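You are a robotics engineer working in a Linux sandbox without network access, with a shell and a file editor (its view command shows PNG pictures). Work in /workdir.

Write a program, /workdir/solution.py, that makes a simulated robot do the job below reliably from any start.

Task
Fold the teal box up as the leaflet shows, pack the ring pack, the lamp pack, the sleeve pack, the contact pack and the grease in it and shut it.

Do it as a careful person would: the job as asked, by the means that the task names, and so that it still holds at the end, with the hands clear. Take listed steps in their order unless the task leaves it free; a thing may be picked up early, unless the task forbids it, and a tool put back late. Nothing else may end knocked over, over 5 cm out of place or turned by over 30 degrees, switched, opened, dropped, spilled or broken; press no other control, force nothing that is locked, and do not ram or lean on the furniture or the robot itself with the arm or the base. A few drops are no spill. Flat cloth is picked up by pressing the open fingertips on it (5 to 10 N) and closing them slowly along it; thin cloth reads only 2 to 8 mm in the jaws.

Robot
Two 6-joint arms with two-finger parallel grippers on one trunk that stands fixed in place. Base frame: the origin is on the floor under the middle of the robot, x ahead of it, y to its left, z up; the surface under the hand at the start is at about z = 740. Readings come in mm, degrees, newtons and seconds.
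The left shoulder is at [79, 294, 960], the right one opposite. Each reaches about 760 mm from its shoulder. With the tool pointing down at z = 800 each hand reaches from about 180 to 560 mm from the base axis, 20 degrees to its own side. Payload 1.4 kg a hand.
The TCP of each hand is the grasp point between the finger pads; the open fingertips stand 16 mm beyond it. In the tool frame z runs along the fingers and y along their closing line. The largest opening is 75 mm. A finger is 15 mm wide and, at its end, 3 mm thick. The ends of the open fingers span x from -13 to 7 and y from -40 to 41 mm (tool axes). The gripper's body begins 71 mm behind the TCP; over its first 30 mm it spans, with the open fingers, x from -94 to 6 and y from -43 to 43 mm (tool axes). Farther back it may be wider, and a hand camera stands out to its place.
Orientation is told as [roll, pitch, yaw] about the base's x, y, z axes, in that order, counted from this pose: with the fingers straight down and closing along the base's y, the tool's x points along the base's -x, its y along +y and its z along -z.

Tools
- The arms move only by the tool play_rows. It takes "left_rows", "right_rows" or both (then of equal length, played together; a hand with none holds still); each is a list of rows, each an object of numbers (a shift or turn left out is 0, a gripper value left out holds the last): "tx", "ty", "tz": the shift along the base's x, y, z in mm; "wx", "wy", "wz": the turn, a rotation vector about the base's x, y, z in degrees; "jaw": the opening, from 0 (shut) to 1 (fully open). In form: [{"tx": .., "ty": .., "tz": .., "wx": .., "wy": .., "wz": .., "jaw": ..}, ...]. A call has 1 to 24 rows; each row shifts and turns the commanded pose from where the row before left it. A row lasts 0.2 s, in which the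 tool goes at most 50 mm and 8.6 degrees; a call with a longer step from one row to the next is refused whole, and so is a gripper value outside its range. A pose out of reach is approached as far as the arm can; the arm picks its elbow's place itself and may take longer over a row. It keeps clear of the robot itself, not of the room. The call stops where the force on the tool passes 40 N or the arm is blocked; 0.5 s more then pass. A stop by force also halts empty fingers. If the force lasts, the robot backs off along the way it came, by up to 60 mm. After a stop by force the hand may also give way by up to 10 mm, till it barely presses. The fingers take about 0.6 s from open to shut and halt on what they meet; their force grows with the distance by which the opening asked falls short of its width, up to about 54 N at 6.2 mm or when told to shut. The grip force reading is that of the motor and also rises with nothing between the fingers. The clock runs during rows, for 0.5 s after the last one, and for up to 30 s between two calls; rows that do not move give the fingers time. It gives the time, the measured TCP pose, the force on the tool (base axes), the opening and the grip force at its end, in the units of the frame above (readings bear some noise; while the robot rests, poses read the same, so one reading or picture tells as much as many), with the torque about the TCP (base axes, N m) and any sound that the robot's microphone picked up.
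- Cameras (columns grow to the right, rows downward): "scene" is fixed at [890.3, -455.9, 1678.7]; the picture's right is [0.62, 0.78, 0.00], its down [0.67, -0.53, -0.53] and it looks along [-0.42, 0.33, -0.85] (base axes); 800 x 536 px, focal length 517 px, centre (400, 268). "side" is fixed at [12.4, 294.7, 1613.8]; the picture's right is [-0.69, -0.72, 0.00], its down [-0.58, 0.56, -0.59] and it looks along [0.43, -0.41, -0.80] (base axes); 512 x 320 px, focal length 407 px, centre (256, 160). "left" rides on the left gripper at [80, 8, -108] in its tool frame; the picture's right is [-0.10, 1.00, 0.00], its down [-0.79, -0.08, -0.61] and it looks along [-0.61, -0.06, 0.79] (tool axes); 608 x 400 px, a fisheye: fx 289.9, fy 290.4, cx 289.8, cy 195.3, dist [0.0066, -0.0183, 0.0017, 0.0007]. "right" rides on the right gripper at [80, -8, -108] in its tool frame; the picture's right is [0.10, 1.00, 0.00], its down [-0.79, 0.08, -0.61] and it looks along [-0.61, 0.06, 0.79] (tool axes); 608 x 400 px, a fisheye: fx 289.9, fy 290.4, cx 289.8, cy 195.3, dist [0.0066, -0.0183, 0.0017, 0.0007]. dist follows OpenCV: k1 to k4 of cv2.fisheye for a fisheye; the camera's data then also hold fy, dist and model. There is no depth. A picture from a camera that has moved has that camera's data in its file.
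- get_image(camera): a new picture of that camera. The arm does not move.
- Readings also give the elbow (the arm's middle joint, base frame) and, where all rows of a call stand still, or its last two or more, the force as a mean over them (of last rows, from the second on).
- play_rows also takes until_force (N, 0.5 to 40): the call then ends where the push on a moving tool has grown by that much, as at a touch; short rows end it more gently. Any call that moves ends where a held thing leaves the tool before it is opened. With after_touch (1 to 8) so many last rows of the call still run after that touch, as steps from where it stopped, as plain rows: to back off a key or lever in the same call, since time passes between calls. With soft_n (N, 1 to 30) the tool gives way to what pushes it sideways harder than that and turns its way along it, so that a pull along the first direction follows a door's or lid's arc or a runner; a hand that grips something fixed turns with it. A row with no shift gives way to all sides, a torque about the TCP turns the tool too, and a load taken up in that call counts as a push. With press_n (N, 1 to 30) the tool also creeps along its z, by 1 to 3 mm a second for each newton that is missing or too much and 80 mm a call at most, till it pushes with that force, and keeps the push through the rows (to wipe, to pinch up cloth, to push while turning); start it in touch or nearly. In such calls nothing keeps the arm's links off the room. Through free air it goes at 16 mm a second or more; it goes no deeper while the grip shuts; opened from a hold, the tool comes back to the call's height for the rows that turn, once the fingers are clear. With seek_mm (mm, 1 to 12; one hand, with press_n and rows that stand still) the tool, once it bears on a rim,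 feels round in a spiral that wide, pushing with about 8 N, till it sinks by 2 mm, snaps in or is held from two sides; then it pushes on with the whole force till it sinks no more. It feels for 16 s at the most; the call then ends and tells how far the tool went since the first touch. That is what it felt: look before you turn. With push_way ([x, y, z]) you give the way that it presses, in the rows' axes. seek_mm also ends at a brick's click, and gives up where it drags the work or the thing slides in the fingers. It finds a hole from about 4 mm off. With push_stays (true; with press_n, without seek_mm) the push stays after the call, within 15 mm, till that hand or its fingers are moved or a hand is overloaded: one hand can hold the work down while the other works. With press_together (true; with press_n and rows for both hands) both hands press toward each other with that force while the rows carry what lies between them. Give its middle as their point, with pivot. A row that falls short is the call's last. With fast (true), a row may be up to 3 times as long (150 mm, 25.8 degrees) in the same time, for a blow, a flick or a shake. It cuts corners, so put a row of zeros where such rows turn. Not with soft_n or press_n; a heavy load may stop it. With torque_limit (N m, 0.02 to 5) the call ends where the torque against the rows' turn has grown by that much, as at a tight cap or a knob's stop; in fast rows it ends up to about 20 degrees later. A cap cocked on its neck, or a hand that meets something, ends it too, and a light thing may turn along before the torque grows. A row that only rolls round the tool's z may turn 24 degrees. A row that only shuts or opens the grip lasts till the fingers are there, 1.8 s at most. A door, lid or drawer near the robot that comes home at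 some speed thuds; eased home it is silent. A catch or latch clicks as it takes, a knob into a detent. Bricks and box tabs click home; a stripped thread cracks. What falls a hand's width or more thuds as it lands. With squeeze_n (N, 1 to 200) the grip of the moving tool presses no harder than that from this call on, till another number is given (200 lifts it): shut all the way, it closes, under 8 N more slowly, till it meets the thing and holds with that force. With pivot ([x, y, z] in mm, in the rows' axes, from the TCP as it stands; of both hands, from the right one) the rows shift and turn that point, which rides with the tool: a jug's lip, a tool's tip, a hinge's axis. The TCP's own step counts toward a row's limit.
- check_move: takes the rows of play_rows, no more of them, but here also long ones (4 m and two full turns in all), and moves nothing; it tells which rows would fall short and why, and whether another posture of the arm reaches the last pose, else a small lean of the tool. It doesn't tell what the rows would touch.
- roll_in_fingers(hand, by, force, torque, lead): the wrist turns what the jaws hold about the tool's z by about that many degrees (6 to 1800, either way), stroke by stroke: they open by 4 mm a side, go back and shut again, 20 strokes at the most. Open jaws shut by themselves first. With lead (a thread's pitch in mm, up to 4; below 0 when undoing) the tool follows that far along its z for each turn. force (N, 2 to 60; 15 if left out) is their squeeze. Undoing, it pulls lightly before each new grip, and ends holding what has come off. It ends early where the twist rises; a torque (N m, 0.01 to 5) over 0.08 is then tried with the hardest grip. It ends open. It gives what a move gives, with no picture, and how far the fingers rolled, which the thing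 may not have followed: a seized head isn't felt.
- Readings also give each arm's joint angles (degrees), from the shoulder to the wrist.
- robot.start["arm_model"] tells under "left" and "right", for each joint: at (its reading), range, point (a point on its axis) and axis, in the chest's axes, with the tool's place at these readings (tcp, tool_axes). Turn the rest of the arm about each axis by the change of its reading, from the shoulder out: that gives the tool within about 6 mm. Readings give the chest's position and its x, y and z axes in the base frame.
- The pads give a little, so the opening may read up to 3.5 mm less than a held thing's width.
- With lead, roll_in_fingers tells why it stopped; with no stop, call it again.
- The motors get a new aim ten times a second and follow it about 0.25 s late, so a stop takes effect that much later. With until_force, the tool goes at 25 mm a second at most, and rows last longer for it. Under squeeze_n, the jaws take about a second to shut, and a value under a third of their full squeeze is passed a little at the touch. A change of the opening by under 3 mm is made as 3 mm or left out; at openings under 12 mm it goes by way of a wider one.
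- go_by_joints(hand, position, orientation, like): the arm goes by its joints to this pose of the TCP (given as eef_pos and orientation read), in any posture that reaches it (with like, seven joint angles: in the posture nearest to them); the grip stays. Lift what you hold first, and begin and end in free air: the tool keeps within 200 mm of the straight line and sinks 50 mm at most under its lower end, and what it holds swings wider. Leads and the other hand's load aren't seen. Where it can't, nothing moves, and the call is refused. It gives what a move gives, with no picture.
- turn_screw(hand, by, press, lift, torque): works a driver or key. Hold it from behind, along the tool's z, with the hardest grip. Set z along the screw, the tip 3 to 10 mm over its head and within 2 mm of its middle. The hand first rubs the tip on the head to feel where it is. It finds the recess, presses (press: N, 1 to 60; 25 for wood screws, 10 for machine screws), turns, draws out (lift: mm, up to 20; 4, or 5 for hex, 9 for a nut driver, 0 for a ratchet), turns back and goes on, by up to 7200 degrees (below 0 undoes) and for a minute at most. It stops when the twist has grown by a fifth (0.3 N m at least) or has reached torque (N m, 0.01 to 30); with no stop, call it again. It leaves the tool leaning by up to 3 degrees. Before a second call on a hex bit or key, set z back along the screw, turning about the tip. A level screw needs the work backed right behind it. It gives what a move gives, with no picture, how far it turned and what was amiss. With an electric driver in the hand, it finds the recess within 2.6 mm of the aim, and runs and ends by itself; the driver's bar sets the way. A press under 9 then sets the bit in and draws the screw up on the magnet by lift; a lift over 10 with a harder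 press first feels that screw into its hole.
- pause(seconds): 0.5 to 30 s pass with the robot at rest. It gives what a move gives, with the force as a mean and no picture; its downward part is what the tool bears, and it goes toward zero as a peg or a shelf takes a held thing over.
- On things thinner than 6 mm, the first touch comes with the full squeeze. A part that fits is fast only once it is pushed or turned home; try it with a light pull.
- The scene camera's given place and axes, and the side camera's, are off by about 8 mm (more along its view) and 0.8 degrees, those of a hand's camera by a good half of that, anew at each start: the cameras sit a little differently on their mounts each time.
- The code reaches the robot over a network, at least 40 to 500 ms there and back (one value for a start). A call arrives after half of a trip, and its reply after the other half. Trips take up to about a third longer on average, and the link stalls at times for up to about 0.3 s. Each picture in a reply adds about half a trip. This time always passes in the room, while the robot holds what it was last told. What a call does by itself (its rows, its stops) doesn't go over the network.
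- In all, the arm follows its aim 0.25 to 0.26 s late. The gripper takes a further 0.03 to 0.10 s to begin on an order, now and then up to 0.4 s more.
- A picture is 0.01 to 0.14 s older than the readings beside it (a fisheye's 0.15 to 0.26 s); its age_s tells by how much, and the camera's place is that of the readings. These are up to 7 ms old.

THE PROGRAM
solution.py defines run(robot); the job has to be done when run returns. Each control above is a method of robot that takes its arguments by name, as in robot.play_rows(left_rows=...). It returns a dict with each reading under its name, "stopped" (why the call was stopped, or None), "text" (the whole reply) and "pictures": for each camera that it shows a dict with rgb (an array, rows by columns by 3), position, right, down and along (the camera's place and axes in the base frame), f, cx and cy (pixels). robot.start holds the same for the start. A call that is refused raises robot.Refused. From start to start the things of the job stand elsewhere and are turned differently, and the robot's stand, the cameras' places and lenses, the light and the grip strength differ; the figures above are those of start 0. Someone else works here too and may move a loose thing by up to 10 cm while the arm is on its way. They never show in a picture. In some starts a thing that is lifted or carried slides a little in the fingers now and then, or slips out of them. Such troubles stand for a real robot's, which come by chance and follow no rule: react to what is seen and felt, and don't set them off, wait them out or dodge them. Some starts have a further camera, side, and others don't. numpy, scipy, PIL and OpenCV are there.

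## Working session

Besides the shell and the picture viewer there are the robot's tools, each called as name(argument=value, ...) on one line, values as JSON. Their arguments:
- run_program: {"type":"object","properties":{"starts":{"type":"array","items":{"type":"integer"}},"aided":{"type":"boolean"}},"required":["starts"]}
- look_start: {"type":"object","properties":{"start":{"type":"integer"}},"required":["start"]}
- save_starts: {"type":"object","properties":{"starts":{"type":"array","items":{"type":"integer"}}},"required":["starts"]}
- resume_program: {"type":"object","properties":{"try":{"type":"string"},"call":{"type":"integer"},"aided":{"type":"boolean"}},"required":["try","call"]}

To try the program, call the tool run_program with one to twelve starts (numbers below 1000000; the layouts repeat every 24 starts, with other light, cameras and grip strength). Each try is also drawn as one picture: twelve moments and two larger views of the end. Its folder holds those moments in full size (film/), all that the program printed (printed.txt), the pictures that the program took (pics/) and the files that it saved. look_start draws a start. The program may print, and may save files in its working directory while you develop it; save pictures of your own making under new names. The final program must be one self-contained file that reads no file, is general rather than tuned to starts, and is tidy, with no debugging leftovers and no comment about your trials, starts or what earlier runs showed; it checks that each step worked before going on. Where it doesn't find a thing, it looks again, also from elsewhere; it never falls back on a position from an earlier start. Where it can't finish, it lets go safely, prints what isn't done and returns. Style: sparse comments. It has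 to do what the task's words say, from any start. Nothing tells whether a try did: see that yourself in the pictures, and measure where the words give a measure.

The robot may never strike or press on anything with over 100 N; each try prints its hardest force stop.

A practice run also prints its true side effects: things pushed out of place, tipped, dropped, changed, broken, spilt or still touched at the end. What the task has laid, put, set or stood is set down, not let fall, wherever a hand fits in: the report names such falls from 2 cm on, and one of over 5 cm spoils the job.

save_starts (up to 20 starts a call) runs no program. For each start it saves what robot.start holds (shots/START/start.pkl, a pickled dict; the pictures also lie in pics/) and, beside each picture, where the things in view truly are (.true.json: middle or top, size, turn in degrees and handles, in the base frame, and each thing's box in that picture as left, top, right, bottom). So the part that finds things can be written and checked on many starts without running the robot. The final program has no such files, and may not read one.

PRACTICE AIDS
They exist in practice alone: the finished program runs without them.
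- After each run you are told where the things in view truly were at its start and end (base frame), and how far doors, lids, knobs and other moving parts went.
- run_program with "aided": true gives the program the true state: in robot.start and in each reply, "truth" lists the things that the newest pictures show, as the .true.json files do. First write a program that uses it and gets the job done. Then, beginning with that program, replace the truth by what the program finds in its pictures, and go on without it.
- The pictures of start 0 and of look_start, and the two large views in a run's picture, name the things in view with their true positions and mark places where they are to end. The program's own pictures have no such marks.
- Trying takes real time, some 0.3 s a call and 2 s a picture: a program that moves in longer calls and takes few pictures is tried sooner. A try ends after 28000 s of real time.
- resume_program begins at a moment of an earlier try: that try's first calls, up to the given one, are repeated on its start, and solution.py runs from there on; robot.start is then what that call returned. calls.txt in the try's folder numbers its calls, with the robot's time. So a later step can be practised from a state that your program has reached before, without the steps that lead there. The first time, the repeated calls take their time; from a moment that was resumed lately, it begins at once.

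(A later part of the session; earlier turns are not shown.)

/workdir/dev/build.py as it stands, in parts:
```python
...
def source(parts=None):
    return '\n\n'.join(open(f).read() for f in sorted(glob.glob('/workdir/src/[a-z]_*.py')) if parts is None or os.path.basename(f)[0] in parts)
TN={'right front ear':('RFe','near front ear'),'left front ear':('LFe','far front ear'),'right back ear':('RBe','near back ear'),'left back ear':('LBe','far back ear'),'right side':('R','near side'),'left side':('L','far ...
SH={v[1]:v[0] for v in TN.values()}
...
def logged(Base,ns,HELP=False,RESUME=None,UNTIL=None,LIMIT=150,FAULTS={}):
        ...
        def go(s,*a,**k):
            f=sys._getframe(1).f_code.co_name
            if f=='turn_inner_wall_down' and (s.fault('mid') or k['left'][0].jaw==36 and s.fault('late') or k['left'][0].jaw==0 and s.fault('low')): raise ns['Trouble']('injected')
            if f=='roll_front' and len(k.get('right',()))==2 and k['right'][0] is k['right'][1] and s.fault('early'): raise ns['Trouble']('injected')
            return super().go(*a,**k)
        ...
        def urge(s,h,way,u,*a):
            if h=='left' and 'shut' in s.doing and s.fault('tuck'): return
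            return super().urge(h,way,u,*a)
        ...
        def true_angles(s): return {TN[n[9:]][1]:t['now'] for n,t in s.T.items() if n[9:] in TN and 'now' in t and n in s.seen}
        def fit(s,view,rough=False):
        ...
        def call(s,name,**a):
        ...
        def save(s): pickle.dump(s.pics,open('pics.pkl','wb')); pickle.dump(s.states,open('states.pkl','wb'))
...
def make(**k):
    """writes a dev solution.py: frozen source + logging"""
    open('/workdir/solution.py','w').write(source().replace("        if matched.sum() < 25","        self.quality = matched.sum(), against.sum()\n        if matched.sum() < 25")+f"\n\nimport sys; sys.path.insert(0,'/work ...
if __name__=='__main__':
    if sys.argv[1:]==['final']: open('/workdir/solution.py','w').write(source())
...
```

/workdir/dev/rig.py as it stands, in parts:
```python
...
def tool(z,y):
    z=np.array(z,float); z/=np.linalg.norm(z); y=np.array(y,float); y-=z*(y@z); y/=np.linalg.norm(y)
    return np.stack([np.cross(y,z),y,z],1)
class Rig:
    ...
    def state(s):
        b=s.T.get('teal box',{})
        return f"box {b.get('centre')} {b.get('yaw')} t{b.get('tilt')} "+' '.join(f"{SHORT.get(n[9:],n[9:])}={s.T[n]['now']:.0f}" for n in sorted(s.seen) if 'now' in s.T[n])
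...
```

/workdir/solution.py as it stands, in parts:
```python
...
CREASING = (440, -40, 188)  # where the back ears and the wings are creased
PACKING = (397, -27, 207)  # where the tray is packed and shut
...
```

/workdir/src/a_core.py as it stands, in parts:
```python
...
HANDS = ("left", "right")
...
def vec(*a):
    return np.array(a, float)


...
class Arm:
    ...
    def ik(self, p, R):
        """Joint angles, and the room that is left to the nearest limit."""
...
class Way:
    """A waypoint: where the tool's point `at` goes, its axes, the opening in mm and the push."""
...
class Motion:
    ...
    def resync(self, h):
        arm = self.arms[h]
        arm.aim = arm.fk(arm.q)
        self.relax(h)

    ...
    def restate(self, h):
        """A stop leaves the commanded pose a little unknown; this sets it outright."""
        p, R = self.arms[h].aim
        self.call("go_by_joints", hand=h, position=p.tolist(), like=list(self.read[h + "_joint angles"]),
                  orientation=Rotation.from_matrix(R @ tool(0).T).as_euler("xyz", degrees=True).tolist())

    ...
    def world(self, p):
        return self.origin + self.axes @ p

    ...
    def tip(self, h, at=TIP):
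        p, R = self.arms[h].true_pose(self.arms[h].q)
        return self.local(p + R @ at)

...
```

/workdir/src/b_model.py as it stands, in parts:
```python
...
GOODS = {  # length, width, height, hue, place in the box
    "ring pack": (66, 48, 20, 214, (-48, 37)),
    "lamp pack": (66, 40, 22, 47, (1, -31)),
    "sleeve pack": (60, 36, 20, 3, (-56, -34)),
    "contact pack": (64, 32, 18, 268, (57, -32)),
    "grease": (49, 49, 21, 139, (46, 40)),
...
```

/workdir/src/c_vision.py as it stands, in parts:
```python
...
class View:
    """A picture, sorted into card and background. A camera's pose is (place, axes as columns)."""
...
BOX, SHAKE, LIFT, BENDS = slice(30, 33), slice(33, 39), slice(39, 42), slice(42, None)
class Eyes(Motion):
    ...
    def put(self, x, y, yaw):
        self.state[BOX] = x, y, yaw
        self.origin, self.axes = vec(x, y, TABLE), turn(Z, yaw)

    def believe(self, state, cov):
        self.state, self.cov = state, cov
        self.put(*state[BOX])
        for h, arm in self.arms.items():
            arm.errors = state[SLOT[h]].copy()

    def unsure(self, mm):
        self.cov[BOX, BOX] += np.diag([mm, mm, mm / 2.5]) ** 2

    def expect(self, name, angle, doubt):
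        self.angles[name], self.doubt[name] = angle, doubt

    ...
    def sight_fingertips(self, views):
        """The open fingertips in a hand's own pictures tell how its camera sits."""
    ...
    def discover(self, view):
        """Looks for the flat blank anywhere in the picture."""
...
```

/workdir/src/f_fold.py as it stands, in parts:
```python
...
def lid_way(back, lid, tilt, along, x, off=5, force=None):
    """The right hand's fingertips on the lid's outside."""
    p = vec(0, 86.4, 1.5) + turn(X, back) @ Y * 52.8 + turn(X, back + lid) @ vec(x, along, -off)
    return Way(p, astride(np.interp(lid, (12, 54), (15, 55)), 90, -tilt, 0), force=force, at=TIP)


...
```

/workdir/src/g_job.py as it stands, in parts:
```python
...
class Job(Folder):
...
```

```bash
cd /workdir; ls runs/086_start430 runs/086_start430/pics | head -80; sed -n 365,412p runs/086_start430/calls.txt | cut -c1-220; cat dev/stub.py; cat runs/086_start430/printed.txt
```

```text
runs/086_start430:
calls.txt
film
film.png
pics
printed.txt
solution.py

runs/086_start430/pics:
000_left.json
000_left.png
000_right.json
000_right.png
000_scene.json
000_scene.png
000_side.json
000_side.png
002_left.json
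002_left.png
003_right.json
003_right.png
006_left.json
006_left.png
007_right.json
007_right.png
010_left.json
010_left.png
011_right.json
011_right.png
013_left.json
013_left.png
014_right.json
014_right.png
019_left.json
019_left.png
036_right.json
036_right.png
038_left.json
038_left.png
044_right.json
044_right.png
046_left.json
046_left.png
060_right.json
060_right.png
065_left.json
065_left.png
078_left.json
078_left.png
084_right.json
084_right.png
086_left.json
086_left.png
100_right.json
100_right.png
105_left.json
105_left.png
116_left.json
116_left.png
122_right.json
122_right.png
124_left.json
124_left.png
129_right.json
129_right.png
144_right.json
144_right.png
146_right.json
146_right.png
160_right.json
160_right.png
166_right.json
166_right.png
172_right.json
172_right.png
180_left.json
180_left.png
186_left.json
186_left.png
189_right.json
365 686.7 s play_rows
366 686.9 s get_image
367 688.4 s play_rows
368 688.6 s get_image
369 690.6 s play_rows
370 692.9 s play_rows
371 695.6 s play_rows
372 698.3 s play_rows
373 701.4 s play_rows
374 703.4 s play_rows
375 704.8 s play_rows
376 706.5 s play_rows
377 707.8 s play_rows
378 708.8 s play_rows
379 710.2 s play_rows
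380 711.7 s play_rows
381 712.6 s play_rows
382 713.8 s play_rows
383 714.9 s play_rows
384 716.9 s play_rows
385 718.0 s play_rows
386 720.2 s play_rows
387 721.5 s play_rows
388 722.6 s play_rows
389 725.4 s play_rows
390 726.9 s play_rows
391 728.1 s play_rows
392 729.2 s play_rows
393 731.1 s play_rows
394 732.1 s play_rows
395 734.4 s play_rows
396 735.9 s play_rows
397 736.9 s play_rows
398 739.8 s play_rows
399 741.2 s play_rows
400 742.1 s play_rows
401 743.5 s play_rows
402 744.6 s play_rows
403 746.7 s play_rows
404 747.7 s play_rows
405 753.2 s play_rows
406 754.5 s play_rows
407 756.9 s play_rows
408 759.0 s play_rows
409 759.1 s get_image
410 760.6 s play_rows
411 760.8 s get_image
412 762.8 s play_rows
import sys; sys.path.insert(0,'/workdir/dev')
import build; exec(build.source('af'))
G=build.logged(Folder,globals())
def bring(g,goal,yaw):
    for i in range(3):
        g.true_frame(); d,a=g.offset(goal,yaw)
        if np.linalg.norm(d)<15 and abs(a)<4: break
        g.drag({'left':vec(70,-170,3),'right':vec(-50,130,3)},d,a)
    g.park('left')
def swing(g,*goals):
    for x,y,yaw in goals:
        g.true_frame(); a=bearing(g.axes[:,0])%360
        P=(vec(-20,-120,3),vec(30,130,3)) if a<185 else (vec(-70,-100,3),vec(60,130,3))
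        g.drag(dict(zip(HANDS,P)),*g.offset((x,y),yaw))
shutting the lid: lost sight of the box
shutting the lid: lost sight of the box
shutting the lid: lost sight of the box
Not done: shutting the lid (it failed every time), and all that comes after it.
```

```bash
cd /workdir; python3 dev/ends.py 086; cat dev/ends.py; cat dev/sheet.py
```

```text
import glob,sys
from PIL import Image,ImageDraw
ds=sorted(glob.glob(f'/workdir/runs/{sys.argv[1]}_*'))
def sheet(get,size,name):
    S=Image.new('RGB',(size[0]*4,size[1]*((len(ds)+3)//4)))
    for i,d in enumerate(ds):
        im=get(d).convert('RGB').resize(size,Image.LANCZOS); ImageDraw.Draw(im).text((4,4),d[-3:],fill='yellow'); S.paste(im,(i%4*size[0],i//4*size[1]))
    S.save('/workdir/view/'+name)
def left(d,k): return Image.open(sorted(glob.glob(d+'/pics/*left.png'))[k])
sheet(lambda d:left(d,-1),(400,263),'shut.png')
sheet(lambda d:left(d,-3),(400,263),'packed.png')
def film(d):
    im=Image.open(sorted(glob.glob(d+'/film/*'))[-1]); w,h=im.size; return im.crop((w*.15,h*.25,w*.85,h*.95))
sheet(film,(400,268),'ends.png')
import glob,sys
from PIL import Image,ImageDraw
d,name,*ns=sys.argv[1:]
fs=[glob.glob(f'/workdir/runs/{d}/pics/{int(n):03d}_*.png')[0] for n in ns]
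w,h=456,300; c=3 if len(fs)<=9 else 4
S=Image.new('RGB',(w*c,h*((len(fs)+c-1)//c)))
for i,f in enumerate(fs):
    im=Image.open(f).convert('RGB').resize((w,h),Image.LANCZOS); ImageDraw.Draw(im).text((4,4),f.split('/')[-1],fill='yellow'); S.paste(im,(i%c*w,i//c*h))
S.save('/workdir/view/'+name)
```

```bash
cd /workdir; cat > dev/probe.py <<'EOF'
import pickle
def show(r):
    for t in r.get('truth',[]):
        print('  ',{k:v for k,v in t.items() if k not in('box','handles')})
def run(robot):
    s=robot.start
    print({k:v for k,v in s.items() if k not in('pictures','truth','text','arm_model')}); show(s)
    for c in ('left','right','scene','side'):
        try:
            r=robot.get_image(camera=c); print(c)
            if c in('scene','left'): show(r)
        except Exception as e: print(c,e)
EOF
cp dev/probe.py solution.py
```

```text
(no output)
```

View /workdir/view/ends.png

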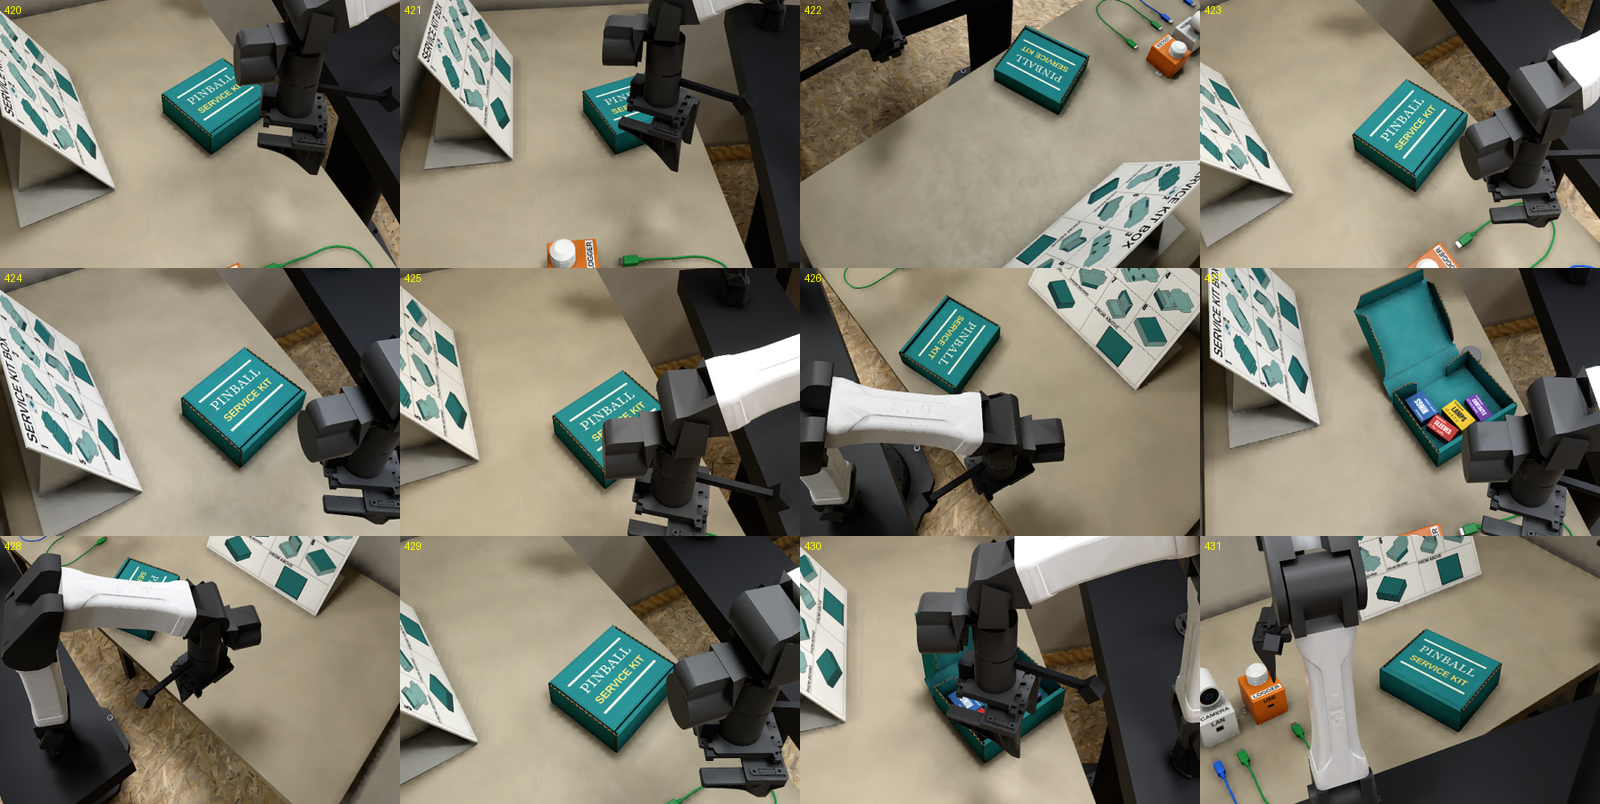

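resume_program(try="086_start430", call=386, aided=true)

```text
start 430: the program ran to its end; ended at 721 s after 4 calls; force stops 0; side effects: kitbox lid is still touched; picture: runs/087_start430/film.png
truly, at the start (base frame, mm): teal box middle [514.0, -161.0, 741.0], turned 175.0 degrees; ring pack middle [541.0, 224.0, 750.0], turned 53.0 degrees; teal box inside top [514.0, -162.0, 743.0], turned 175.0 degrees; lamp pack middle [420.0, 229.0, 751.0], turned 116.0 degrees; sleeve pack middle [346.0, 43.0, 750.0], turned 21.0 degrees; contact pack middle [543.0, 108.0, 749.0], turned -44.0 degrees; grease middle [313.0, 160.0, 750.0], turned 113.0 degrees; teal box right side middle [386.0, -150.0, 741.0], turned to 0.0 degrees (shut 90.0, open 0.0); teal box right front ear middle [396.0, -38.0, 741.0], turned to -0.0 degrees (shut 90.0, open 0.0); teal box right back ear middle [377.0, -262.0, 741.0], turned to 0.0 degrees (shut 90.0, open 0.0); teal box front wall middle [523.0, -48.0, 741.0], turned to -0.0 degrees (shut 90.0, open 0.0); teal box wall top middle [526.0, -18.0, 741.0], turned to -0.0 degrees (shut 90.0, open 0.0); teal box inner wall middle [528.0, 11.0, 741.0], turned to -0.0 degrees (shut 90.0, open 0.0); teal box back wall middle [505.0, -274.0, 741.0], turned to -0.0 degrees (shut 90.0, open 0.0); teal box right lid wing middle [378.0, -375.0, 741.0], turned to 0.0 degrees (shut 90.0, open 0.0); green patch plug middle [405.0, 369.0, 745.0], turned -78.0 degrees
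truly, at the end (base frame, mm): teal box middle [406.0, -23.0, 741.0], turned -149.0 degrees; ring pack middle [467.0, -27.0, 753.0], turned -59.0 degrees; lamp pack middle [387.0, 2.0, 754.0], turned 122.0 degrees; sleeve pack middle [435.0, 34.0, 753.0], turned -58.0 degrees; grease middle [388.0, -81.0, 754.0], turned 176.0 degrees; teal box lid middle [415.0, -37.0, 829.0], turned to 69.9 degrees (shut 90.0, open 0.0); teal box right lid wing middle [329.0, -76.0, 811.0], turned to 99.5 degrees (shut 90.0, open 0.0); teal box lid flap middle [367.0, 42.0, 852.0], turned to 53.3 degrees (shut 90.0, open 0.0); teal box wall top middle [363.0, 48.0, 795.0], turned to 80.9 degrees (shut 90.0, open 0.0); teal box front wall middle [361.0, 51.0, 768.0], turned to 89.5 degrees (shut 90.0, open 0.0); teal box inner wall middle [365.0, 45.0, 770.0], turned to 98.2 degrees (shut 90.0, open 0.0); teal box right side middle [319.0, -76.0, 768.0], turned to 88.9 degrees (shut 90.0, open 0.0); teal box right back ear middle [386.0, -131.0, 769.0], turned to 92.8 degrees (shut 90.0, open 0.0); teal box back wall middle [452.0, -99.0, 768.0], turned to 85.4 degrees (shut 90.0, open 0.0); teal box right front ear middle [301.0, 11.0, 769.0], turned to 89.6 degrees (shut 90.0, open 0.0); teal box left lid wing middle [489.0, 21.0, 811.0], turned to 98.8 degrees (shut 90.0, open 0.0)
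truly, parts that move: teal box right side turns from 90 (shut) to 0 (open) degrees: 0 at the start, -0.2 to 147.7 on the way, 88.9 at the end; teal box right front ear turns from 90 (shut) to 0 (open) degrees: -0 at the start, -26.9 to 138.5 on the way, 89.6 at the end; teal box right back ear turns from 90 (shut) to 0 (open) degrees: 0 at the start, -25.8 to 172 on the way, 92.8 at the end; teal box front wall turns from 90 (shut) to 0 (open) degrees: -0 at the start, -0.2 to 90.6 on the way, 89.5 at the end; teal box wall top turns from 90 (shut) to 0 (open) degrees: -0 at the start, -0.2 to 96.9 on the way, 80.9 at the end; teal box inner wall turns from 90 (shut) to 0 (open) degrees: -0 at the start, -0 to 109.9 on the way, 98.2 at the end; teal box back wall turns from 90 (shut) to 0 (open) degrees: -0 at the start, -3.2 to 90.6 on the way, 85.4 at the end; teal box right lid wing turns from 90 (shut) to 0 (open) degrees: 0 at the start, 0 to 172 on the way, 99.5 at the end
, 'size': [66.0, 48.0, 20.0], 'yaw': -59.0, 'tilt': 0, 'foot_top_z': [743.0, 763.0]}
   {'name': 'lamp pack', 'centre': [387.0, 2.0, 754.0], 'size': [66.0, 40.0, 22.0], 'yaw': 122.0, 'tilt': 0, 'foot_top_z': [743.0, 765.0]}
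   {'name': 'sleeve pack', 'centre': [435.0, 34.0, 753.0], 'size': [60.0, 36.0, 20.0], 'yaw': -58.0, 'tilt': 0, 'foot_top_z': [743.0, 763.0]}
   {'name': 'contact pack', 'centre': [342.0, -25.0, 752.0], 'size': [64.0, 32.0, 18.0], 'yaw': -59.0, 'tilt': 0, 'foot_top_z': [743.0, 761.0]}
   {'name': 'grease', 'centre': [388.0, -81.0, 754.0], 'size': [49.0, 49.0, 21.0], 'yaw': 176.0, 'tilt': 0, 'foot_top_z': [743.0, 764.0]}
   {'name': 'teal box lid', 'centre': [415.0, -37.0, 828.0], 'moves': 'turns', 'axis': [-0.86, -0.52, 0.0], 'pivot': [453.0, -101.0, 794.0], 'now': 69.9, 'shut_open': [90.0, 0.0]}
   {'name': 'teal box right lid wing', 'centre': [329.0, -76.0, 811.0], 'moves': 'turns', 'axis': [0.47, -0.78, -0.42], 'pivot': [332.0, -88.0, 829.0], 'now': 99.5, 'shut_open': [90.0, 0.0]}
   {'name': 'teal box lid flap', 'centre': [367.0, 42.0, 852.0], 'moves': 'turns', 'axis': [-0.86, -0.52, 0.0], 'pivot': [377.0, 26.0, 863.0], 'now': 53.3, 'shut_open': [90.0, 0.0]}
   {'name': 'teal box wall top', 'centre': [363.0, 48.0, 795.0], 'moves': 'turns', 'axis': [0.86, 0.52, 0.0], 'pivot': [361.0, 51.0, 795.0], 'now': 80.9, 'shut_open': [90.0, 0.0]}
   {'name': 'teal box front wall', 'centre': [361.0, 51.0, 768.0], 'moves': 'turns', 'axis': [0.86, 0.52, 0.0], 'pivot': [361.0, 51.0, 741.0], 'now': 89.5, 'shut_open': [90.0, 0.0]}
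   {'name': 'teal box inner wall', 'centre': [365.0, 45.0, 770.0], 'moves': 'turns', 'axis': [0.86, 0.52, 0.0], 'pivot': [365.0, 46.0, 796.0], 'now': 98.2, 'shut_open': [90.0, 0.0]}
   {'name': 'teal box right side', 'centre': [319.0, -76.0, 768.0], 'moves': 'turns', 'axis': [-0.52, 0.86, 0.0], 'pivot': [319.0, -76.0, 741.0], 'now': 88.9, 'shut_open': [90.0, 0.0]}
   {'name': 'teal box right back ear', 'centre': [386.0, -131.0, 769.0], 'moves': 'turns', 'axis': [-0.02, -0.01, 1.0], 'pivot': [362.0, -147.0, 769.0], 'now': 92.8, 'shut_open': [90.0, 0.0]}
   {'name': 'teal box back wall', 'centre': [452.0, -99.0, 768.0], 'moves': 'turns', 'axis': [-0.86, -0.52, 0.0], 'pivot': [451.0, -97.0, 741.0], 'now': 85.4, 'shut_open': [90.0, 0.0]}
   {'name': 'teal box right front ear', 'centre': [301.0, 11.0, 769.0], 'moves': 'turns', 'axis': [0.02, 0.01, -1.0], 'pivot': [276.0, -5.0, 769.0], 'now': 89.6, 'shut_open': [90.0, 0.0]}
side
```

```bash
cd /workdir; head -c 1500 runs/087_start430/printed.txt; ls runs/087_start430/pics runs/087_start430/film; python3 - <<'EOF'
import glob
from PIL import Image
fs=sorted(glob.glob('/workdir/runs/087_start430/pics/*.png'))[-4:]
print(fs)
S=Image.new('RGB',(1600,1100))
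for i,f in enumerate(fs):
    im=Image.open(f).convert('RGB'); im=im.resize((800,int(800*im.size[1]/im.size[0]))); S.paste(im,(i%2*800,i//2*550))
S.save('/workdir/view/a.png')
EOF
```

```text
{'stopped': None, 'time': 720.2, 'left_eef_pos': [319.6, 107.8, 843.9], 'left_orientation': [-2.0, -39.2, -62.0], 'left_ft_force': [0.9, -2.0, -1.6], 'left_ft_torque': [0.0, -0.03, 0.02], 'left_opening': 69.7, 'left_finger_force': 0.0, 'left_joint angles': [28.6, 2.1, 0.0, 141.4, 3.2, 67.9, -27.4], 'left_elbow': [85.9, 286.2, 1223.9], 'right_eef_pos': [383.3, -37.8, 855.3], 'right_orientation': [34.3, -2.3, -6.3], 'right_ft_force': [1.3, 0.8, -1.2], 'right_ft_torque': [-0.07, -0.02, 0.0], 'right_opening': 0.0, 'right_finger_force': 42.9, 'right_joint angles': [25.2, 28.1, 0.0, 106.5, 24.1, 62.4, 36.0], 'right_elbow': [190.9, -238.9, 1193.0], "right joints allow a turn about the tool's z of": [80.0, -160.0], 'chest position': [-0.0, -0.2, 960.0], 'chest axes': [[1.0, 0.0, 0.0], [0.0, 1.0, 0.0], [0.0, 0.0, 1.0]]}
   {'name': 'teal box', 'centre': [406.0, -23.0, 741.0], 'size': [203.0, 173.0, 3.0], 'yaw': -149.0, 'tilt': 0, 'foot_top_z': [740.0, 743.0]}
   {'name': 'ring pack', 'centre': [467.0, -27.0, 753.0], 'size': [66.0, 48.0, 20.0], 'yaw': -59.0, 'tilt': 0, 'foot_top_z': [743.0, 763.0]}
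   {'name': 'teal box inside', 'top': [407.0, -25.0, 743.0], 'size': [176.0, 136.0], 'yaw': -149.0}
   {'name': 'lamp pack', 'centre': [387.0, 2.0, 754.0], 'size': [66.0, 40.0, 22.0], 'yaw': 122.0, 'tilt': 0, 'foot_top_z': [743.0, 765.0]}
   {'name': 'sleeve pack', 'centre': [435.0, 34.0, 753.0], 'size': [60.0, 36.0, 20.0], 'yaw': -58.0, 'tilt': 0, 'foot_top_z': [743.0, 763.0]}
   {'name': 'runs/087_start430/film:
00_0s.png
01_27s.png
02_67s.png
03_95s.png
04_138s.png
05_177s.png
06_250s.png
07_312s.png
08_431s.png
09_535s.png
10_698s.png
11_721s.png

runs/087_start430/pics:
437_left.json
437_left.png
438_right.json
438_right.png
439_scene.json
439_scene.png
440_side.json
440_side.png
['/workdir/runs/087_start430/pics/437_left.png', '/workdir/runs/087_start430/pics/438_right.png', '/workdir/runs/087_start430/pics/439_scene.png', '/workdir/runs/087_start430/pics/440_side.png']
```

View /workdir/view/a.png

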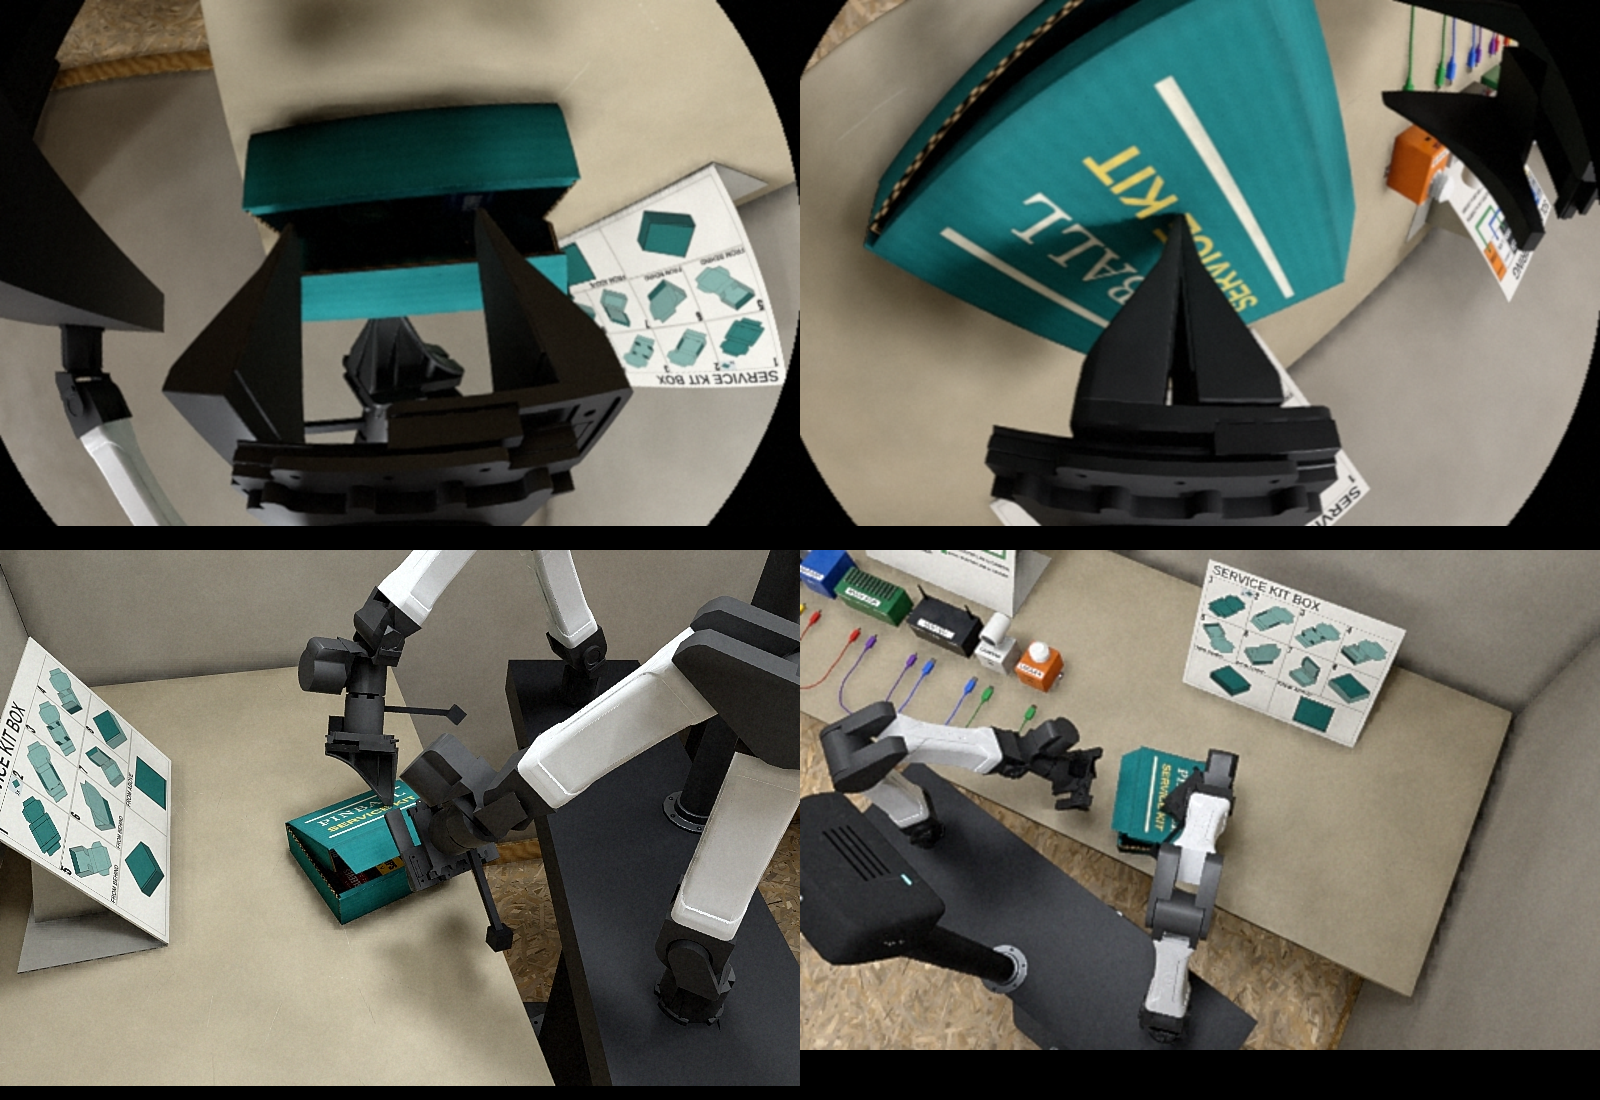

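```bash
cd /workdir; cp keep/solution085.py solution.py; ls runs/086_start430/pics/*.png | xargs -n1 basename | tr '\n' ' '; cat runs/087_start430/pics/437_left.json; sed -n 59,147p src/a_core.py; grep -n "== 22" -A32 runs/084_start*/out.txt | cut -d- -f3- | cut -c1-170 | head -70
```

```text
000_left.png 000_right.png 000_scene.png 000_side.png 002_left.png 003_right.png 006_left.png 007_right.png 010_left.png 011_right.png 013_left.png 014_right.png 019_left.png 036_right.png 038_left.png 044_right.png 046_left.png 060_right.png 065_left.png 078_left.png 084_right.png 086_left.png 100_right.png 105_left.png 116_left.png 122_right.png 124_left.png 129_right.png 144_right.png 146_right.png 160_right.png 166_right.png 172_right.png 180_left.png 186_left.png 189_right.png 218_left.png 220_left.png 227_right.png 238_right.png 241_right.png 252_right.png 255_right.png 266_right.png 269_right.png 284_right.png 295_right.png 309_left.png 311_left.png 318_right.png 330_left.png 332_left.png 335_left.png 346_left.png 348_left.png 352_left.png 363_left.png 365_left.png 368_left.png 380_left.png 382_left.png 385_left.png 398_left.png 400_left.png 403_left.png 414_left.png 416_left.png 459_left.png 461_left.png 484_left.png 486_left.png 488_left.png 499_left.png 502_right.png 505_left.png 507_left.png 513_right.png 517_left.png 541_left.png 543_left.png 545_left.png 556_left.png 559_right.png 562_left.png 564_left.png 570_right.png 574_left.png 598_left.png 600_left.png 602_left.png 612_left.png 616_right.png 618_right.png {"position": [268.6, 229.7, 877.2], "right": [0.9239, 0.3813, 0.0339], "down": [0.0556, -0.2213, 0.9736], "along": [0.3787, -0.8976, -0.2256], "f": 289.9, "cx": 289.8, "cy": 195.3, "fy": 290.4, "dist": [0.0066, -0.0183, 0.0017, 0.0007], "model": "fisheye", "age_s":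 0.237}def tool(body, tilt=0, toward=0):
    """Fingers down, the gripper's body toward one bearing, the tips tilted toward another."""
    return turn(heading(toward - 90), tilt) @ turn(Z, body) @ np.diag([-1.0, 1, -1])


# ---------------------------------------------------------------- arms

TIP = vec(0, 0, 16)
STIFFNESS = vec(80, 80, 80, 10, 10, 10)   # N m / rad
BENDING = vec(0, .07, .08, .4, .45, 0)    # degrees / N m that the readings miss
MOST_GIVE = 100.0, 16.0                   # mm, degrees; much more counts as a blocked arm
REST = vec(0, 0, 90, 0, 90, 0)
ALONG, WALL = heading(102), -672.0        # the arms keep to the left of this plane


class Arm:
    """Kinematics of one arm. errors: joint offsets, shift, camera shift, camera turn."""

    def __init__(self, name):
        self.name = name
        self.sign = s = 1 if name == "right" else -1
        self.base = vec(60, -300 * s, 960)
        self.points = self.base + [[0, 0, 0], [20, 0, 0], [20, 0, 264], [265, 0, 324], [339, 0, 324], [339, 0, 324]]
        self.axes = np.array([Z * s, Y, Y, Y, -Z * s, X * s])
        self.errors = np.zeros(15)
        self.q = self.aim = None
        self.lag = np.zeros(6)

    def chain(self, q):
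        R, t, P, A = np.eye(3), np.zeros(3), [], []
        for point, axis, angle in zip(self.points, self.axes, q - REST):
            P.append(R @ point + t)
            A.append(R @ axis)
            R = R @ turn(axis, angle)
            t = P[-1] - R @ point
        return R @ (self.base + [505.3, 0, 280]) + t, R @ turn(Y, 90), np.array(P), np.array(A)

    def fk(self, q):
        return self.chain(q)[:2]

    def ik(self, p, R):
        """Joint angles, and the room that is left to the nearest limit."""
        x, _, z = R.T
        wrist = p - 166.3 * z - 44 * x
        out = heading(bearing(wrist - self.base))
        pitch = np.arctan2(-z[2], z @ out)
        up = out * np.sin(pitch) + Z * np.cos(pitch)
        J = wrist - self.base - 74 * (out * np.cos(pitch) - Z * np.sin(pitch)) - 20 * out
        span = np.linalg.norm(J)
        a, b, d = 264, 252.2, np.clip(span, 20, 515)
        q2 = 90 - np.degrees(np.arctan2(J[2], J @ out) + np.arccos((a * a + d * d - b * b) / (2 * a * d)))
        q3 = 193.76 - np.degrees(np.arccos((a * a + b * b - d * d) / (2 * a * b)))
        q4 = np.degrees(pitch) - q2 - q3 + 90
        side = self.sign * np.degrees(np.arcsin(z @ np.cross(Z, out)))
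        q6 = self.sign * np.degrees(np.arctan2(x @ np.cross(up, z), -x @ up))
        room = min((510 - span) / 2, 88 - abs(q4), 75 - abs(side), 118 - abs(q6), 165 - q3,
                   (p[0] + R[0] @ [80, 0, -108] - 190) / 3, (p[0] + R[0] @ [-94, 0, -90] - 165) / 3,
                   (wrist[0] - 180) / 3, (J[0] + 20 * out[0] - 132) / 2,
                   (min((wrist + 110 * up) @ ALONG, wrist @ ALONG - 20) - WALL - 40) / 3)
        return vec(self.sign * bearing(out), q2, q3, q4, 90 - side, q6), room

    def sag(self, q):
        p, R, P, A = self.chain(q)
        loads = ((P[1:3].mean(0), 1.2, 1), (P[2:4].mean(0), 1.0, 2), (P[4], .5, 3), (p + R @ [-44, 0, -110], 1.0, 5))
        torque = sum(np.cross(at - P, -9.81e-3 * kg * Z) * (np.arange(6) <= last)[:, None] for at, kg, last in loads)
        return BENDING * (torque * A).sum(1)

    def shift(self, errors):
        q = vec(0, 20, 90, 70, 90, 0)
        return errors[6:9] + self.fk(q)[0] - self.fk(q + np.r_[0, 0, 0, errors[3:6]])[0]

    def true_pose(self, q, errors=None):
        errors = self.errors if errors is None else errors
        p, R = self.fk(q + errors[:6] + self.sag(q))
        return p + self.shift(errors), R

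    def command(self, point, R, at=TIP, force=None):
        """Joint aim that puts the tool's point `at` on `point` while it pushes with `force`."""
        q = self.ik(point - R @ at - self.shift(self.errors), R)[0] - self.errors[:6]
        q = q - self.sag(q) + self.lag
        if force is not None:
            p, R, P, A = self.chain(q)
            give = np.degrees(np.cross(A, p + R @ at - P) @ force / 1000 / STIFFNESS)
            p1, R1 = self.fk(q + give)
            q = q + give / max(1, np.linalg.norm(p1 - p) / MOST_GIVE[0], np.linalg.norm(logrot(R1 @ R.T)) / MOST_GIVE[1])
        return q


class Way:
runs/084_start344/out.txt:382:== 22 shutting the lid after #356 real 49
#357 look t=748 l[25 -109 171] e[0 -2 -4] F[-1 2 1] o75/0 | 
 fit left ok 191/0 e[0.5 -1.7 0.3] T:70/87 I:101/92
#359 shut t=751 l[11 -128 118] e[1 -3 -2] F[-2 4 -1] o70/0 | 
#360 shut t=753 l[9 -91 45] e[-1 -3 -1] F[1 -2 1] o70/0 | 
#361 slip_under_lid t=756 r[123 245 145] e[-1 -2 0] F[-2 4 -1] o0/43 | 
#362 slip_under_lid t=759 r[61 227 25] e[-1 -3 0] F[2 -1 3] o0/42 | 
#363 shut t=762 r[34 131 171] e[-1 0 -2] F[-2 2 -2] o0/42 | 407,-22,211 Lid=7 ri=474,-31,753 la=393,6,754 sl=440,40,753 co=342,-23,752 gr=390,-78,754
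#364 shut t=764 l[9 -88 48] e[-1 0 2] F[1 0 -1] o70/0 r[10 51 179] e[-5 7 3] F[-2 2 2] o0/42 | 407,-21,210 Lid=20 la=392,6,754 co=341,-22,752 gr=389,-78,754
#365 shut t=766 r[6 6 142] e[-6 -1 6] F[5 0 0] o0/43 | Lid=45
#366 shut t=768 l[9 -130 71] e[-1 -5 -4] F[1 -3 0] o70/0 | 
#367 tuck t=770 r[8 -1 117] e[-4 -1 3] F[2 1 2] o0/42 | 406,-21,210 Lid=57
#368 tuck t=771 r[10 0 102] e[-2 -3 2] F[5 0 0] o0/42 | Lid=64
#369 tuck t=772 r[11 0 100] e[-1 -3 3] F[-1 0 2] o0/42 | Lid=66
#370 tuck t=773 l[10 -96 75] e[0 -6 -1] F[2 -5 2] o70/0 | Flap=66
#371 tuck t=775 l[11 -82 67] e[1 -14 -9] F[1 -8 0] o70/0 | Lid=65 Flap=87
#372 tuck t=776 l[11 -64 68] e[1 -11 -8] F[2 -6 0] o70/0 | 407,-21,210 Lid=66 Flap=109 ri=474,-32,753 la=393,5,754 sl=441,39,753
#373 tuck t=778 r[9 -1 90] e[-3 5 19] F[5 5 12] o0/42 | 408,-22,209 Lid=69 F=89 Flap=106 ri=475,-33,753 la=394,5,754 sl=443,38,753 co=343,-22,752 gr=390,-79,754
#374 tuck t=779 r[9 -4 61] e[-3 3 1] F[-1 2 2] o0/42 | 411,-25,209 Lid=91 F=90 Flap=89 ri=478,-36,753 la=397,2,754 sl=445,36,753 co=345,-25,752 gr=392,-82,754
#375 tuck t=781 l[8 -141 97] e[-2 -1 -3] F[-1 3 -1] o70/0 | B=89
#376 tuck t=782 r[10 -6 54] e[-2 2 -2] F[1 1 4] o0/42 | R=90 B=90 Lid=92 Flap=88
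#377 shut t=788 r[11 -6 52] e[-1 3 -4] F[0 0 9] o0/42 | 
#378 shut t=791 r[11 -8 157] e[0 -2 -5] F[1 -1 -2] o0/42 | Lid=93 Flap=87
#379 park t=794 r[277 301 189] e[-2 -1 -1] F[-2 0 0] o0/42 | 
#380 look t=796 l[23 -71 175] e[0 -3 0] F[1 -1 -1] o70/0 | 
 fit left ok 262/1 e[-2.2 -2.3 0.3] T:70/87 I:101/92
#382 is_shut t=798 l[21 -70 175] e[0 -2 0] F[1 -2 0] o70/0 | 
#384 park t=801 l[-96 -325 187] e[-4 -2 -3] F[-4 4 1] o70/0 r[285 289 189] e[-2 0 -1] F[-1 0 0] o0/42 | 
DONE real 51.53615648746491

runs/084_start345/out.txt:395:== 22 shutting the lid after #369 real 46
#370 look t=717 l[24 -106 172] e[0 1 -3] F[-1 2 1] o75/0 | 
 fit left ok 186/1 e[-0.3 -1.5 0.3] T:71/82
#372 shut t=719 l[10 -124 119] e[0 1 -1] F[-2 3 0] o70/0 | 
#373 shut t=721 l[12 -88 48] e[2 0 2] F[0 -3 1] o70/0 | co=334,-16,752 gr=377,-78,754
#374 slip_under_lid t=724 r[125 247 146] e[0 1 1] F[0 0 1] o0/45 | 
#375 slip_under_lid t=727 r[63 230 26] e[1 0 1] F[2 -1 -2] o0/45 | sl=432,33,753
#376 shut t=730 r[34 132 171] e[-1 1 -2] F[-1 1 -2] o0/45 | 405,-23,211 Lid=8 ri=465,-29,753 la=385,6,754 sl=434,34,753 co=338,-20,752 gr=384,-80,754
#377 shut t=732 l[10 -86 50] e[0 2 4] F[0 -2 -1] o70/0 r[12 51 180] e[-3 7 3] F[6 1 0] o0/45 | 405,-23,210 Lid=20 ri=464,-29,753 co=338,-19,752 gr=383,-80,754
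#378 shut t=733 r[8 8 144] e[-4 1 8] F[2 1 4] o0/45 | Lid=44 ri=464,-30,753
#379 shut t=735 l[12 -125 74] e[2 0 -1] F[-2 1 -4] o70/0 | Lid=45 ri=464,-29,753 la=385,7,754
#380 tuck t=736 r[10 0 119] e[-2 0 5] F[0 0 1] o0/44 | Lid=56 la=385,6,754
#381 tuck t=737 r[12 1 102] e[0 -1 3] F[0 0 3] o0/44 | Lid=64
#382 tuck t=738 r[12 2 99] e[0 -1 3] F[0 0 2] o0/45 | Lid=66 sl=434,33,753
#383 tuck t=740 l[11 -92 75] e[1 -2 -1] F[-3 1 -2] o70/0 | Flap=71 ri=464,-30,753
#384 tuck t=741 l[11 -78 68] e[1 -10 -8] F[0 -4 -2] o70/0 | Flap=91
#385 tuck t=742 l[12 -67 70] e[2 -10 -6] F[2 -4 0] o70/0 | Flap=104
#386 tuck t=744 r[15 -2 69] e[3 4 -2] F[0 2 4] o0/45 | 406,-28,209 Lid=86 Flap=92 ri=465,-35,753 la=386,2,754 sl=436,29,753 co=339,-23,752 gr=383,-84,754
#387 tuck t=746 l[10 -137 102] e[0 3 2] F[-1 3 -1] o70/0 | B=87 Lid=87 Flap=91
#388 tuck t=747 r[16 -5 54] e[4 4 -1] F[2 0 5] o0/44 | R=90 B=90 Lid=92 Flap=88
#389 shut t=752 r[17 -4 53] e[5 5 -3] F[0 1 13] o0/45 | 
#390 shut t=755 r[18 -3 158] e[1 1 -4] F[1 0 -3] o0/44 | Lid=93 Flap=87
#391 park t=758 r[277 305 190] e[1 3 0] F[2 -3 -2] o0/44 | 
#392 look t=760 l[24 -68 177] e[2 0 2] F[0 -2 0] o70/0 | 
 fit left ok 254/1 e[-3.5 -2.3 -0.3] T:71/82
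#394 is_shut t=762 l[23 -66 178] e[1 2 3] F[-1 3 1] o70/0 | 
#396 park t=764 l[-94 -323 192] e[1 2 2] F[3 0 -2] o70/0 r[279 295 190] e[1 3 0] F[1 0 0] o0/44 | 
DONE real 49.687539045015974

runs/084_start370/out.txt:407:== 22 shutting the lid after #381 real 47
#382 look t=727 l[25 -108 172] e[1 -1 -3] F[-1 3 0] o75/0 | 
 fit left ok 183/0 e[-0.1 -0.7 0.7] T:72/87 I:101/93
#384 shut t=730 l[11 -125 116] e[1 0 -4] F[0 2 2] o70/0 | 
#385 shut t=732 l[11 -89 45] e[1 -1 -1] F[0 -3 1] o70/0 | la=389,4,754 sl=439,31,753
#386 slip_under_lid t=735 r[127 247 144] e[2 0 -1] F[-2 3 0] o0/43 | gr=383,-79,754
#387 slip_under_lid t=737 r[66 229 25] e[4 -1 0] F[2 -2 2] o0/43 | Lid=5
#388 shut t=740 r[36 133 171] e[1 2 -2] F[-2 2 -1] o0/43 | 406,-24,211 Lid=10 ri=470,-31,753 la=393,3,754 sl=441,32,753 co=342,-25,752 gr=390,-80,754
#389 shut t=742 l[11 -87 46] e[1 1 0] F[0 -1 0] o70/0 r[13 50 178] e[-2 6 1] F[-1 3 0] o0/43 | 407,-24,211 Lid=21 sl=442,32,753
#390 shut t=744 r[9 8 144] e[-3 0 7] F[7 -1 2] o0/43 | Lid=45
#391 shut t=745 l[13 -127 70] e[3 -2 -5] F[1 -1 -3] o70/0 | Lid=46
```

```bash
cd /workdir; cat > dev/recal.py <<'EOF'
import sys,glob,json,pickle; sys.path.insert(0,'/workdir/dev')
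import build; exec(build.source())
from PIL import Image
np.set_printoptions(precision=1,suppress=True,linewidth=200)
def pic(f):
    d=json.load(open(f[:-3]+'json')); d['rgb']=np.array(Image.open(f).convert('RGB')); return d
class R: start=dict(left_eef_pos=[319.6,107.8,843.9],left_orientation=[-2.0,-39.2,-62.0],right_eef_pos=[383.3,-37.8,855.3],right_orientation=[34.3,-2.3,-6.3])
g=Job(R)
mount={h:View(pic(glob.glob(f'runs/087_start430/pics/*{h}.png')[0]),h,g.arms[h]).mount for h in HANDS}
def view(n):
    f=glob.glob(f'runs/086_start430/pics/{n:03d}_[lr]*.png')[0]; h='left' if 'left' in f else 'right'; p=pic(f)
    A=np.array([p[k] for k in('right','down','along')]).T; Rt=A@mount[h][1].T; u,_,v=np.linalg.svd(Rt); Rt=u@v
    g.arms[h].q=g.arms[h].ik(vec(*p['position'])-Rt@mount[h][0],Rt)[0]
    return View(p,h,g.arms[h])
g.discover(View(pic('runs/086_start430/pics/000_scene.png')))
vs=[view(n) for n in (2,3,6,7,10,11,13,14)]
for v in vs: print(v.hand,g.fit(v,True),g.state[BOX])
for h in HANDS: g.sight_fingertips([v for v in vs if v.hand==h])
A={'near side':90,'far side':90,'front':90,'rim':80,'inner':98,'near front ear':90,'far front ear':90,'near back ear':92,'far back ear':92,'back':0,'lid':0,'flap':55,'near wing':80,'far wing':80}
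for n,a in A.items(): g.expect(n,a,10 if n in('flap','near wing','far wing') else 3)
g.expect('near wing',80,30); g.expect('far wing',80,30)
g.put(*CREASING)
for n in (284,295,309,311,318):
    g.unsure(20); v=view(n)
    if n==311: pass
    if n==318: g.put(*PACKING)
    print(n,g.fit(v,True),g.state[BOX])
g.put(*PACKING); g.expect('back',35,25); g.expect('lid',3,8); g.unsure(20)
for n in (330,332,348,365,382,400,416):
    g.unsure(3); print(n,g.fit(view(n),n==330),g.state[BOX],{k:round(a) for k,a in g.angles.items() if k in('back','lid','flap','near wing','far wing')})
print(g.state)
pickle.dump((g.state,g.cov,g.angles,g.doubt),open('dev/st430.pkl','wb'))
g2=Job(R); g2.believe(g.state,g.cov)
print(g2.tip('left',vec(-6,0,16)),g2.tip('right'),lid_way(90,56,36,105,12,2).point)
EOF
python3 dev/recal.py
```

```text
left True [ 515.2 -169.1  174.9]
right True [ 516.3 -166.1  175. ]
left True [ 515.8 -165.7  175. ]
right True [ 515.1 -164.7  174.9]
left True [ 515.6 -163.8  175.3]
right True [ 515.4 -164.   175.3]
left True [ 515.6 -163.9  175.4]
right True [ 516.4 -163.8  175.5]
284 True [443.4 -43.6 188.4]
295 True [444.2 -44.7 188. ]
309 True [440.2 -44.5 188.3]
311 True [448.9 -45.6 187.3]
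318 True [397.6 -30.3 207.2]
330 True [401.1 -26.8 207.9] {'back': 23, 'lid': 6, 'flap': 69, 'near wing': 89, 'far wing': 93}
332 True [397.3 -25.3 208.5] {'back': 34, 'lid': 3, 'flap': 69, 'near wing': 95, 'far wing': 100}
348 True [396.  -26.9 208. ] {'back': 38, 'lid': 0, 'flap': 66, 'near wing': 95, 'far wing': 102}
365 True [396.5 -26.6 208.2] {'back': 39, 'lid': -1, 'flap': 66, 'near wing': 95, 'far wing': 102}
382 True [395.5 -27.5 208. ] {'back': 39, 'lid': -2, 'flap': 64, 'near wing': 95, 'far wing': 102}
400 True [396.2 -26.6 208.2] {'back': 39, 'lid': -3, 'flap': 63, 'near wing': 95, 'far wing': 101}
416 True [396.6 -26.7 208.2] {'back': 39, 'lid': -2, 'flap': 64, 'near wing': 95, 'far wing': 102}
[  0.2  -1.   -0.2  -2.    1.4   1.4   0.1   0.1  -1.5   0.9  -1.9  -0.1   0.    0.2  -0.1  -0.3  -0.5  -0.5   1.   -1.4   1.2   0.7  -2.    1.7   1.5   1.3   0.9   0.   -0.2   0.1 396.6 -26.7 208.2]
[   7.9 -137.3  100.1] [ 14.5   2.5 104.5] [ 12.    0.5 114.7]
```

```bash
cd /workdir; cat > dev/probe2.py <<'EOF'
import sys,pickle; sys.path.insert(0,'/workdir/dev')
import build; exec(build.source().replace("        if matched.sum() < 25","        self.quality = matched.sum(), against.sum()\n        if matched.sum() < 25"))
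G=build.logged(Job,globals())
def setup(robot):
    g=G(robot); st,cov,g.angles,g.doubt=pickle.load(open('/workdir/dev/st430.pkl','rb')); g.believe(st,cov); g.doing='shut'; g.clicks=2
    for h in HANDS: g.resync(h); g.restate(h)
    g.want['left']=Way(g.world(vec(10,-140,100)),g.axes@tool(90,40,90),at=vec(-6,0,16))
    g.goods={n:vec(*g.T[n]['centre'][:2],g.T[n]['yaw']) for n in GOODS if n in g.T}
    return g
EOF
cat > solution.py <<'EOF'
exec(open('/workdir/dev/probe2.py').read())
def run(robot):
    s=setup(robot)
    def snap():
        for c in ('left','scene'): s.call('get_image',camera=c)
    s.go(right=[lid_way(90, 56, 36, 105, 12, 2, -Z)], step=10)
    s.go(left=[Way(vec(10, -135, 142))], step=20)
    extra = s.urge("right", lid_way(90, 63, 34, 95, 12, 2, -Z * 1.5), -Z, 0, 2)
    s.go(left=[Way(vec(10, -100, 130)), Way(vec(10, -96, 96))] + [Way(vec(10, -90, 76))], step=10)
    s.urge("left", Way(vec(10, -68, 76), force=Y * 2), Y, 0, 2)
    snap()
    s.urge("right", lid_way(90, 79, 32, 95, 12, 2, -Z * 2.5), -Z, extra, 2, 14)
    snap()
    s.go(left=[Way(vec(10, -100, 80)), Way(vec(10, -140, 100))], step=15)
    s.go(right=[lid_way(90, 90, 30, 95, 12, 1.5, -Z * 5)], step=8)
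    snap(); s.call('get_image',camera='right')
    print(s.true_angles())
EOF
```

```text
(no output)
```

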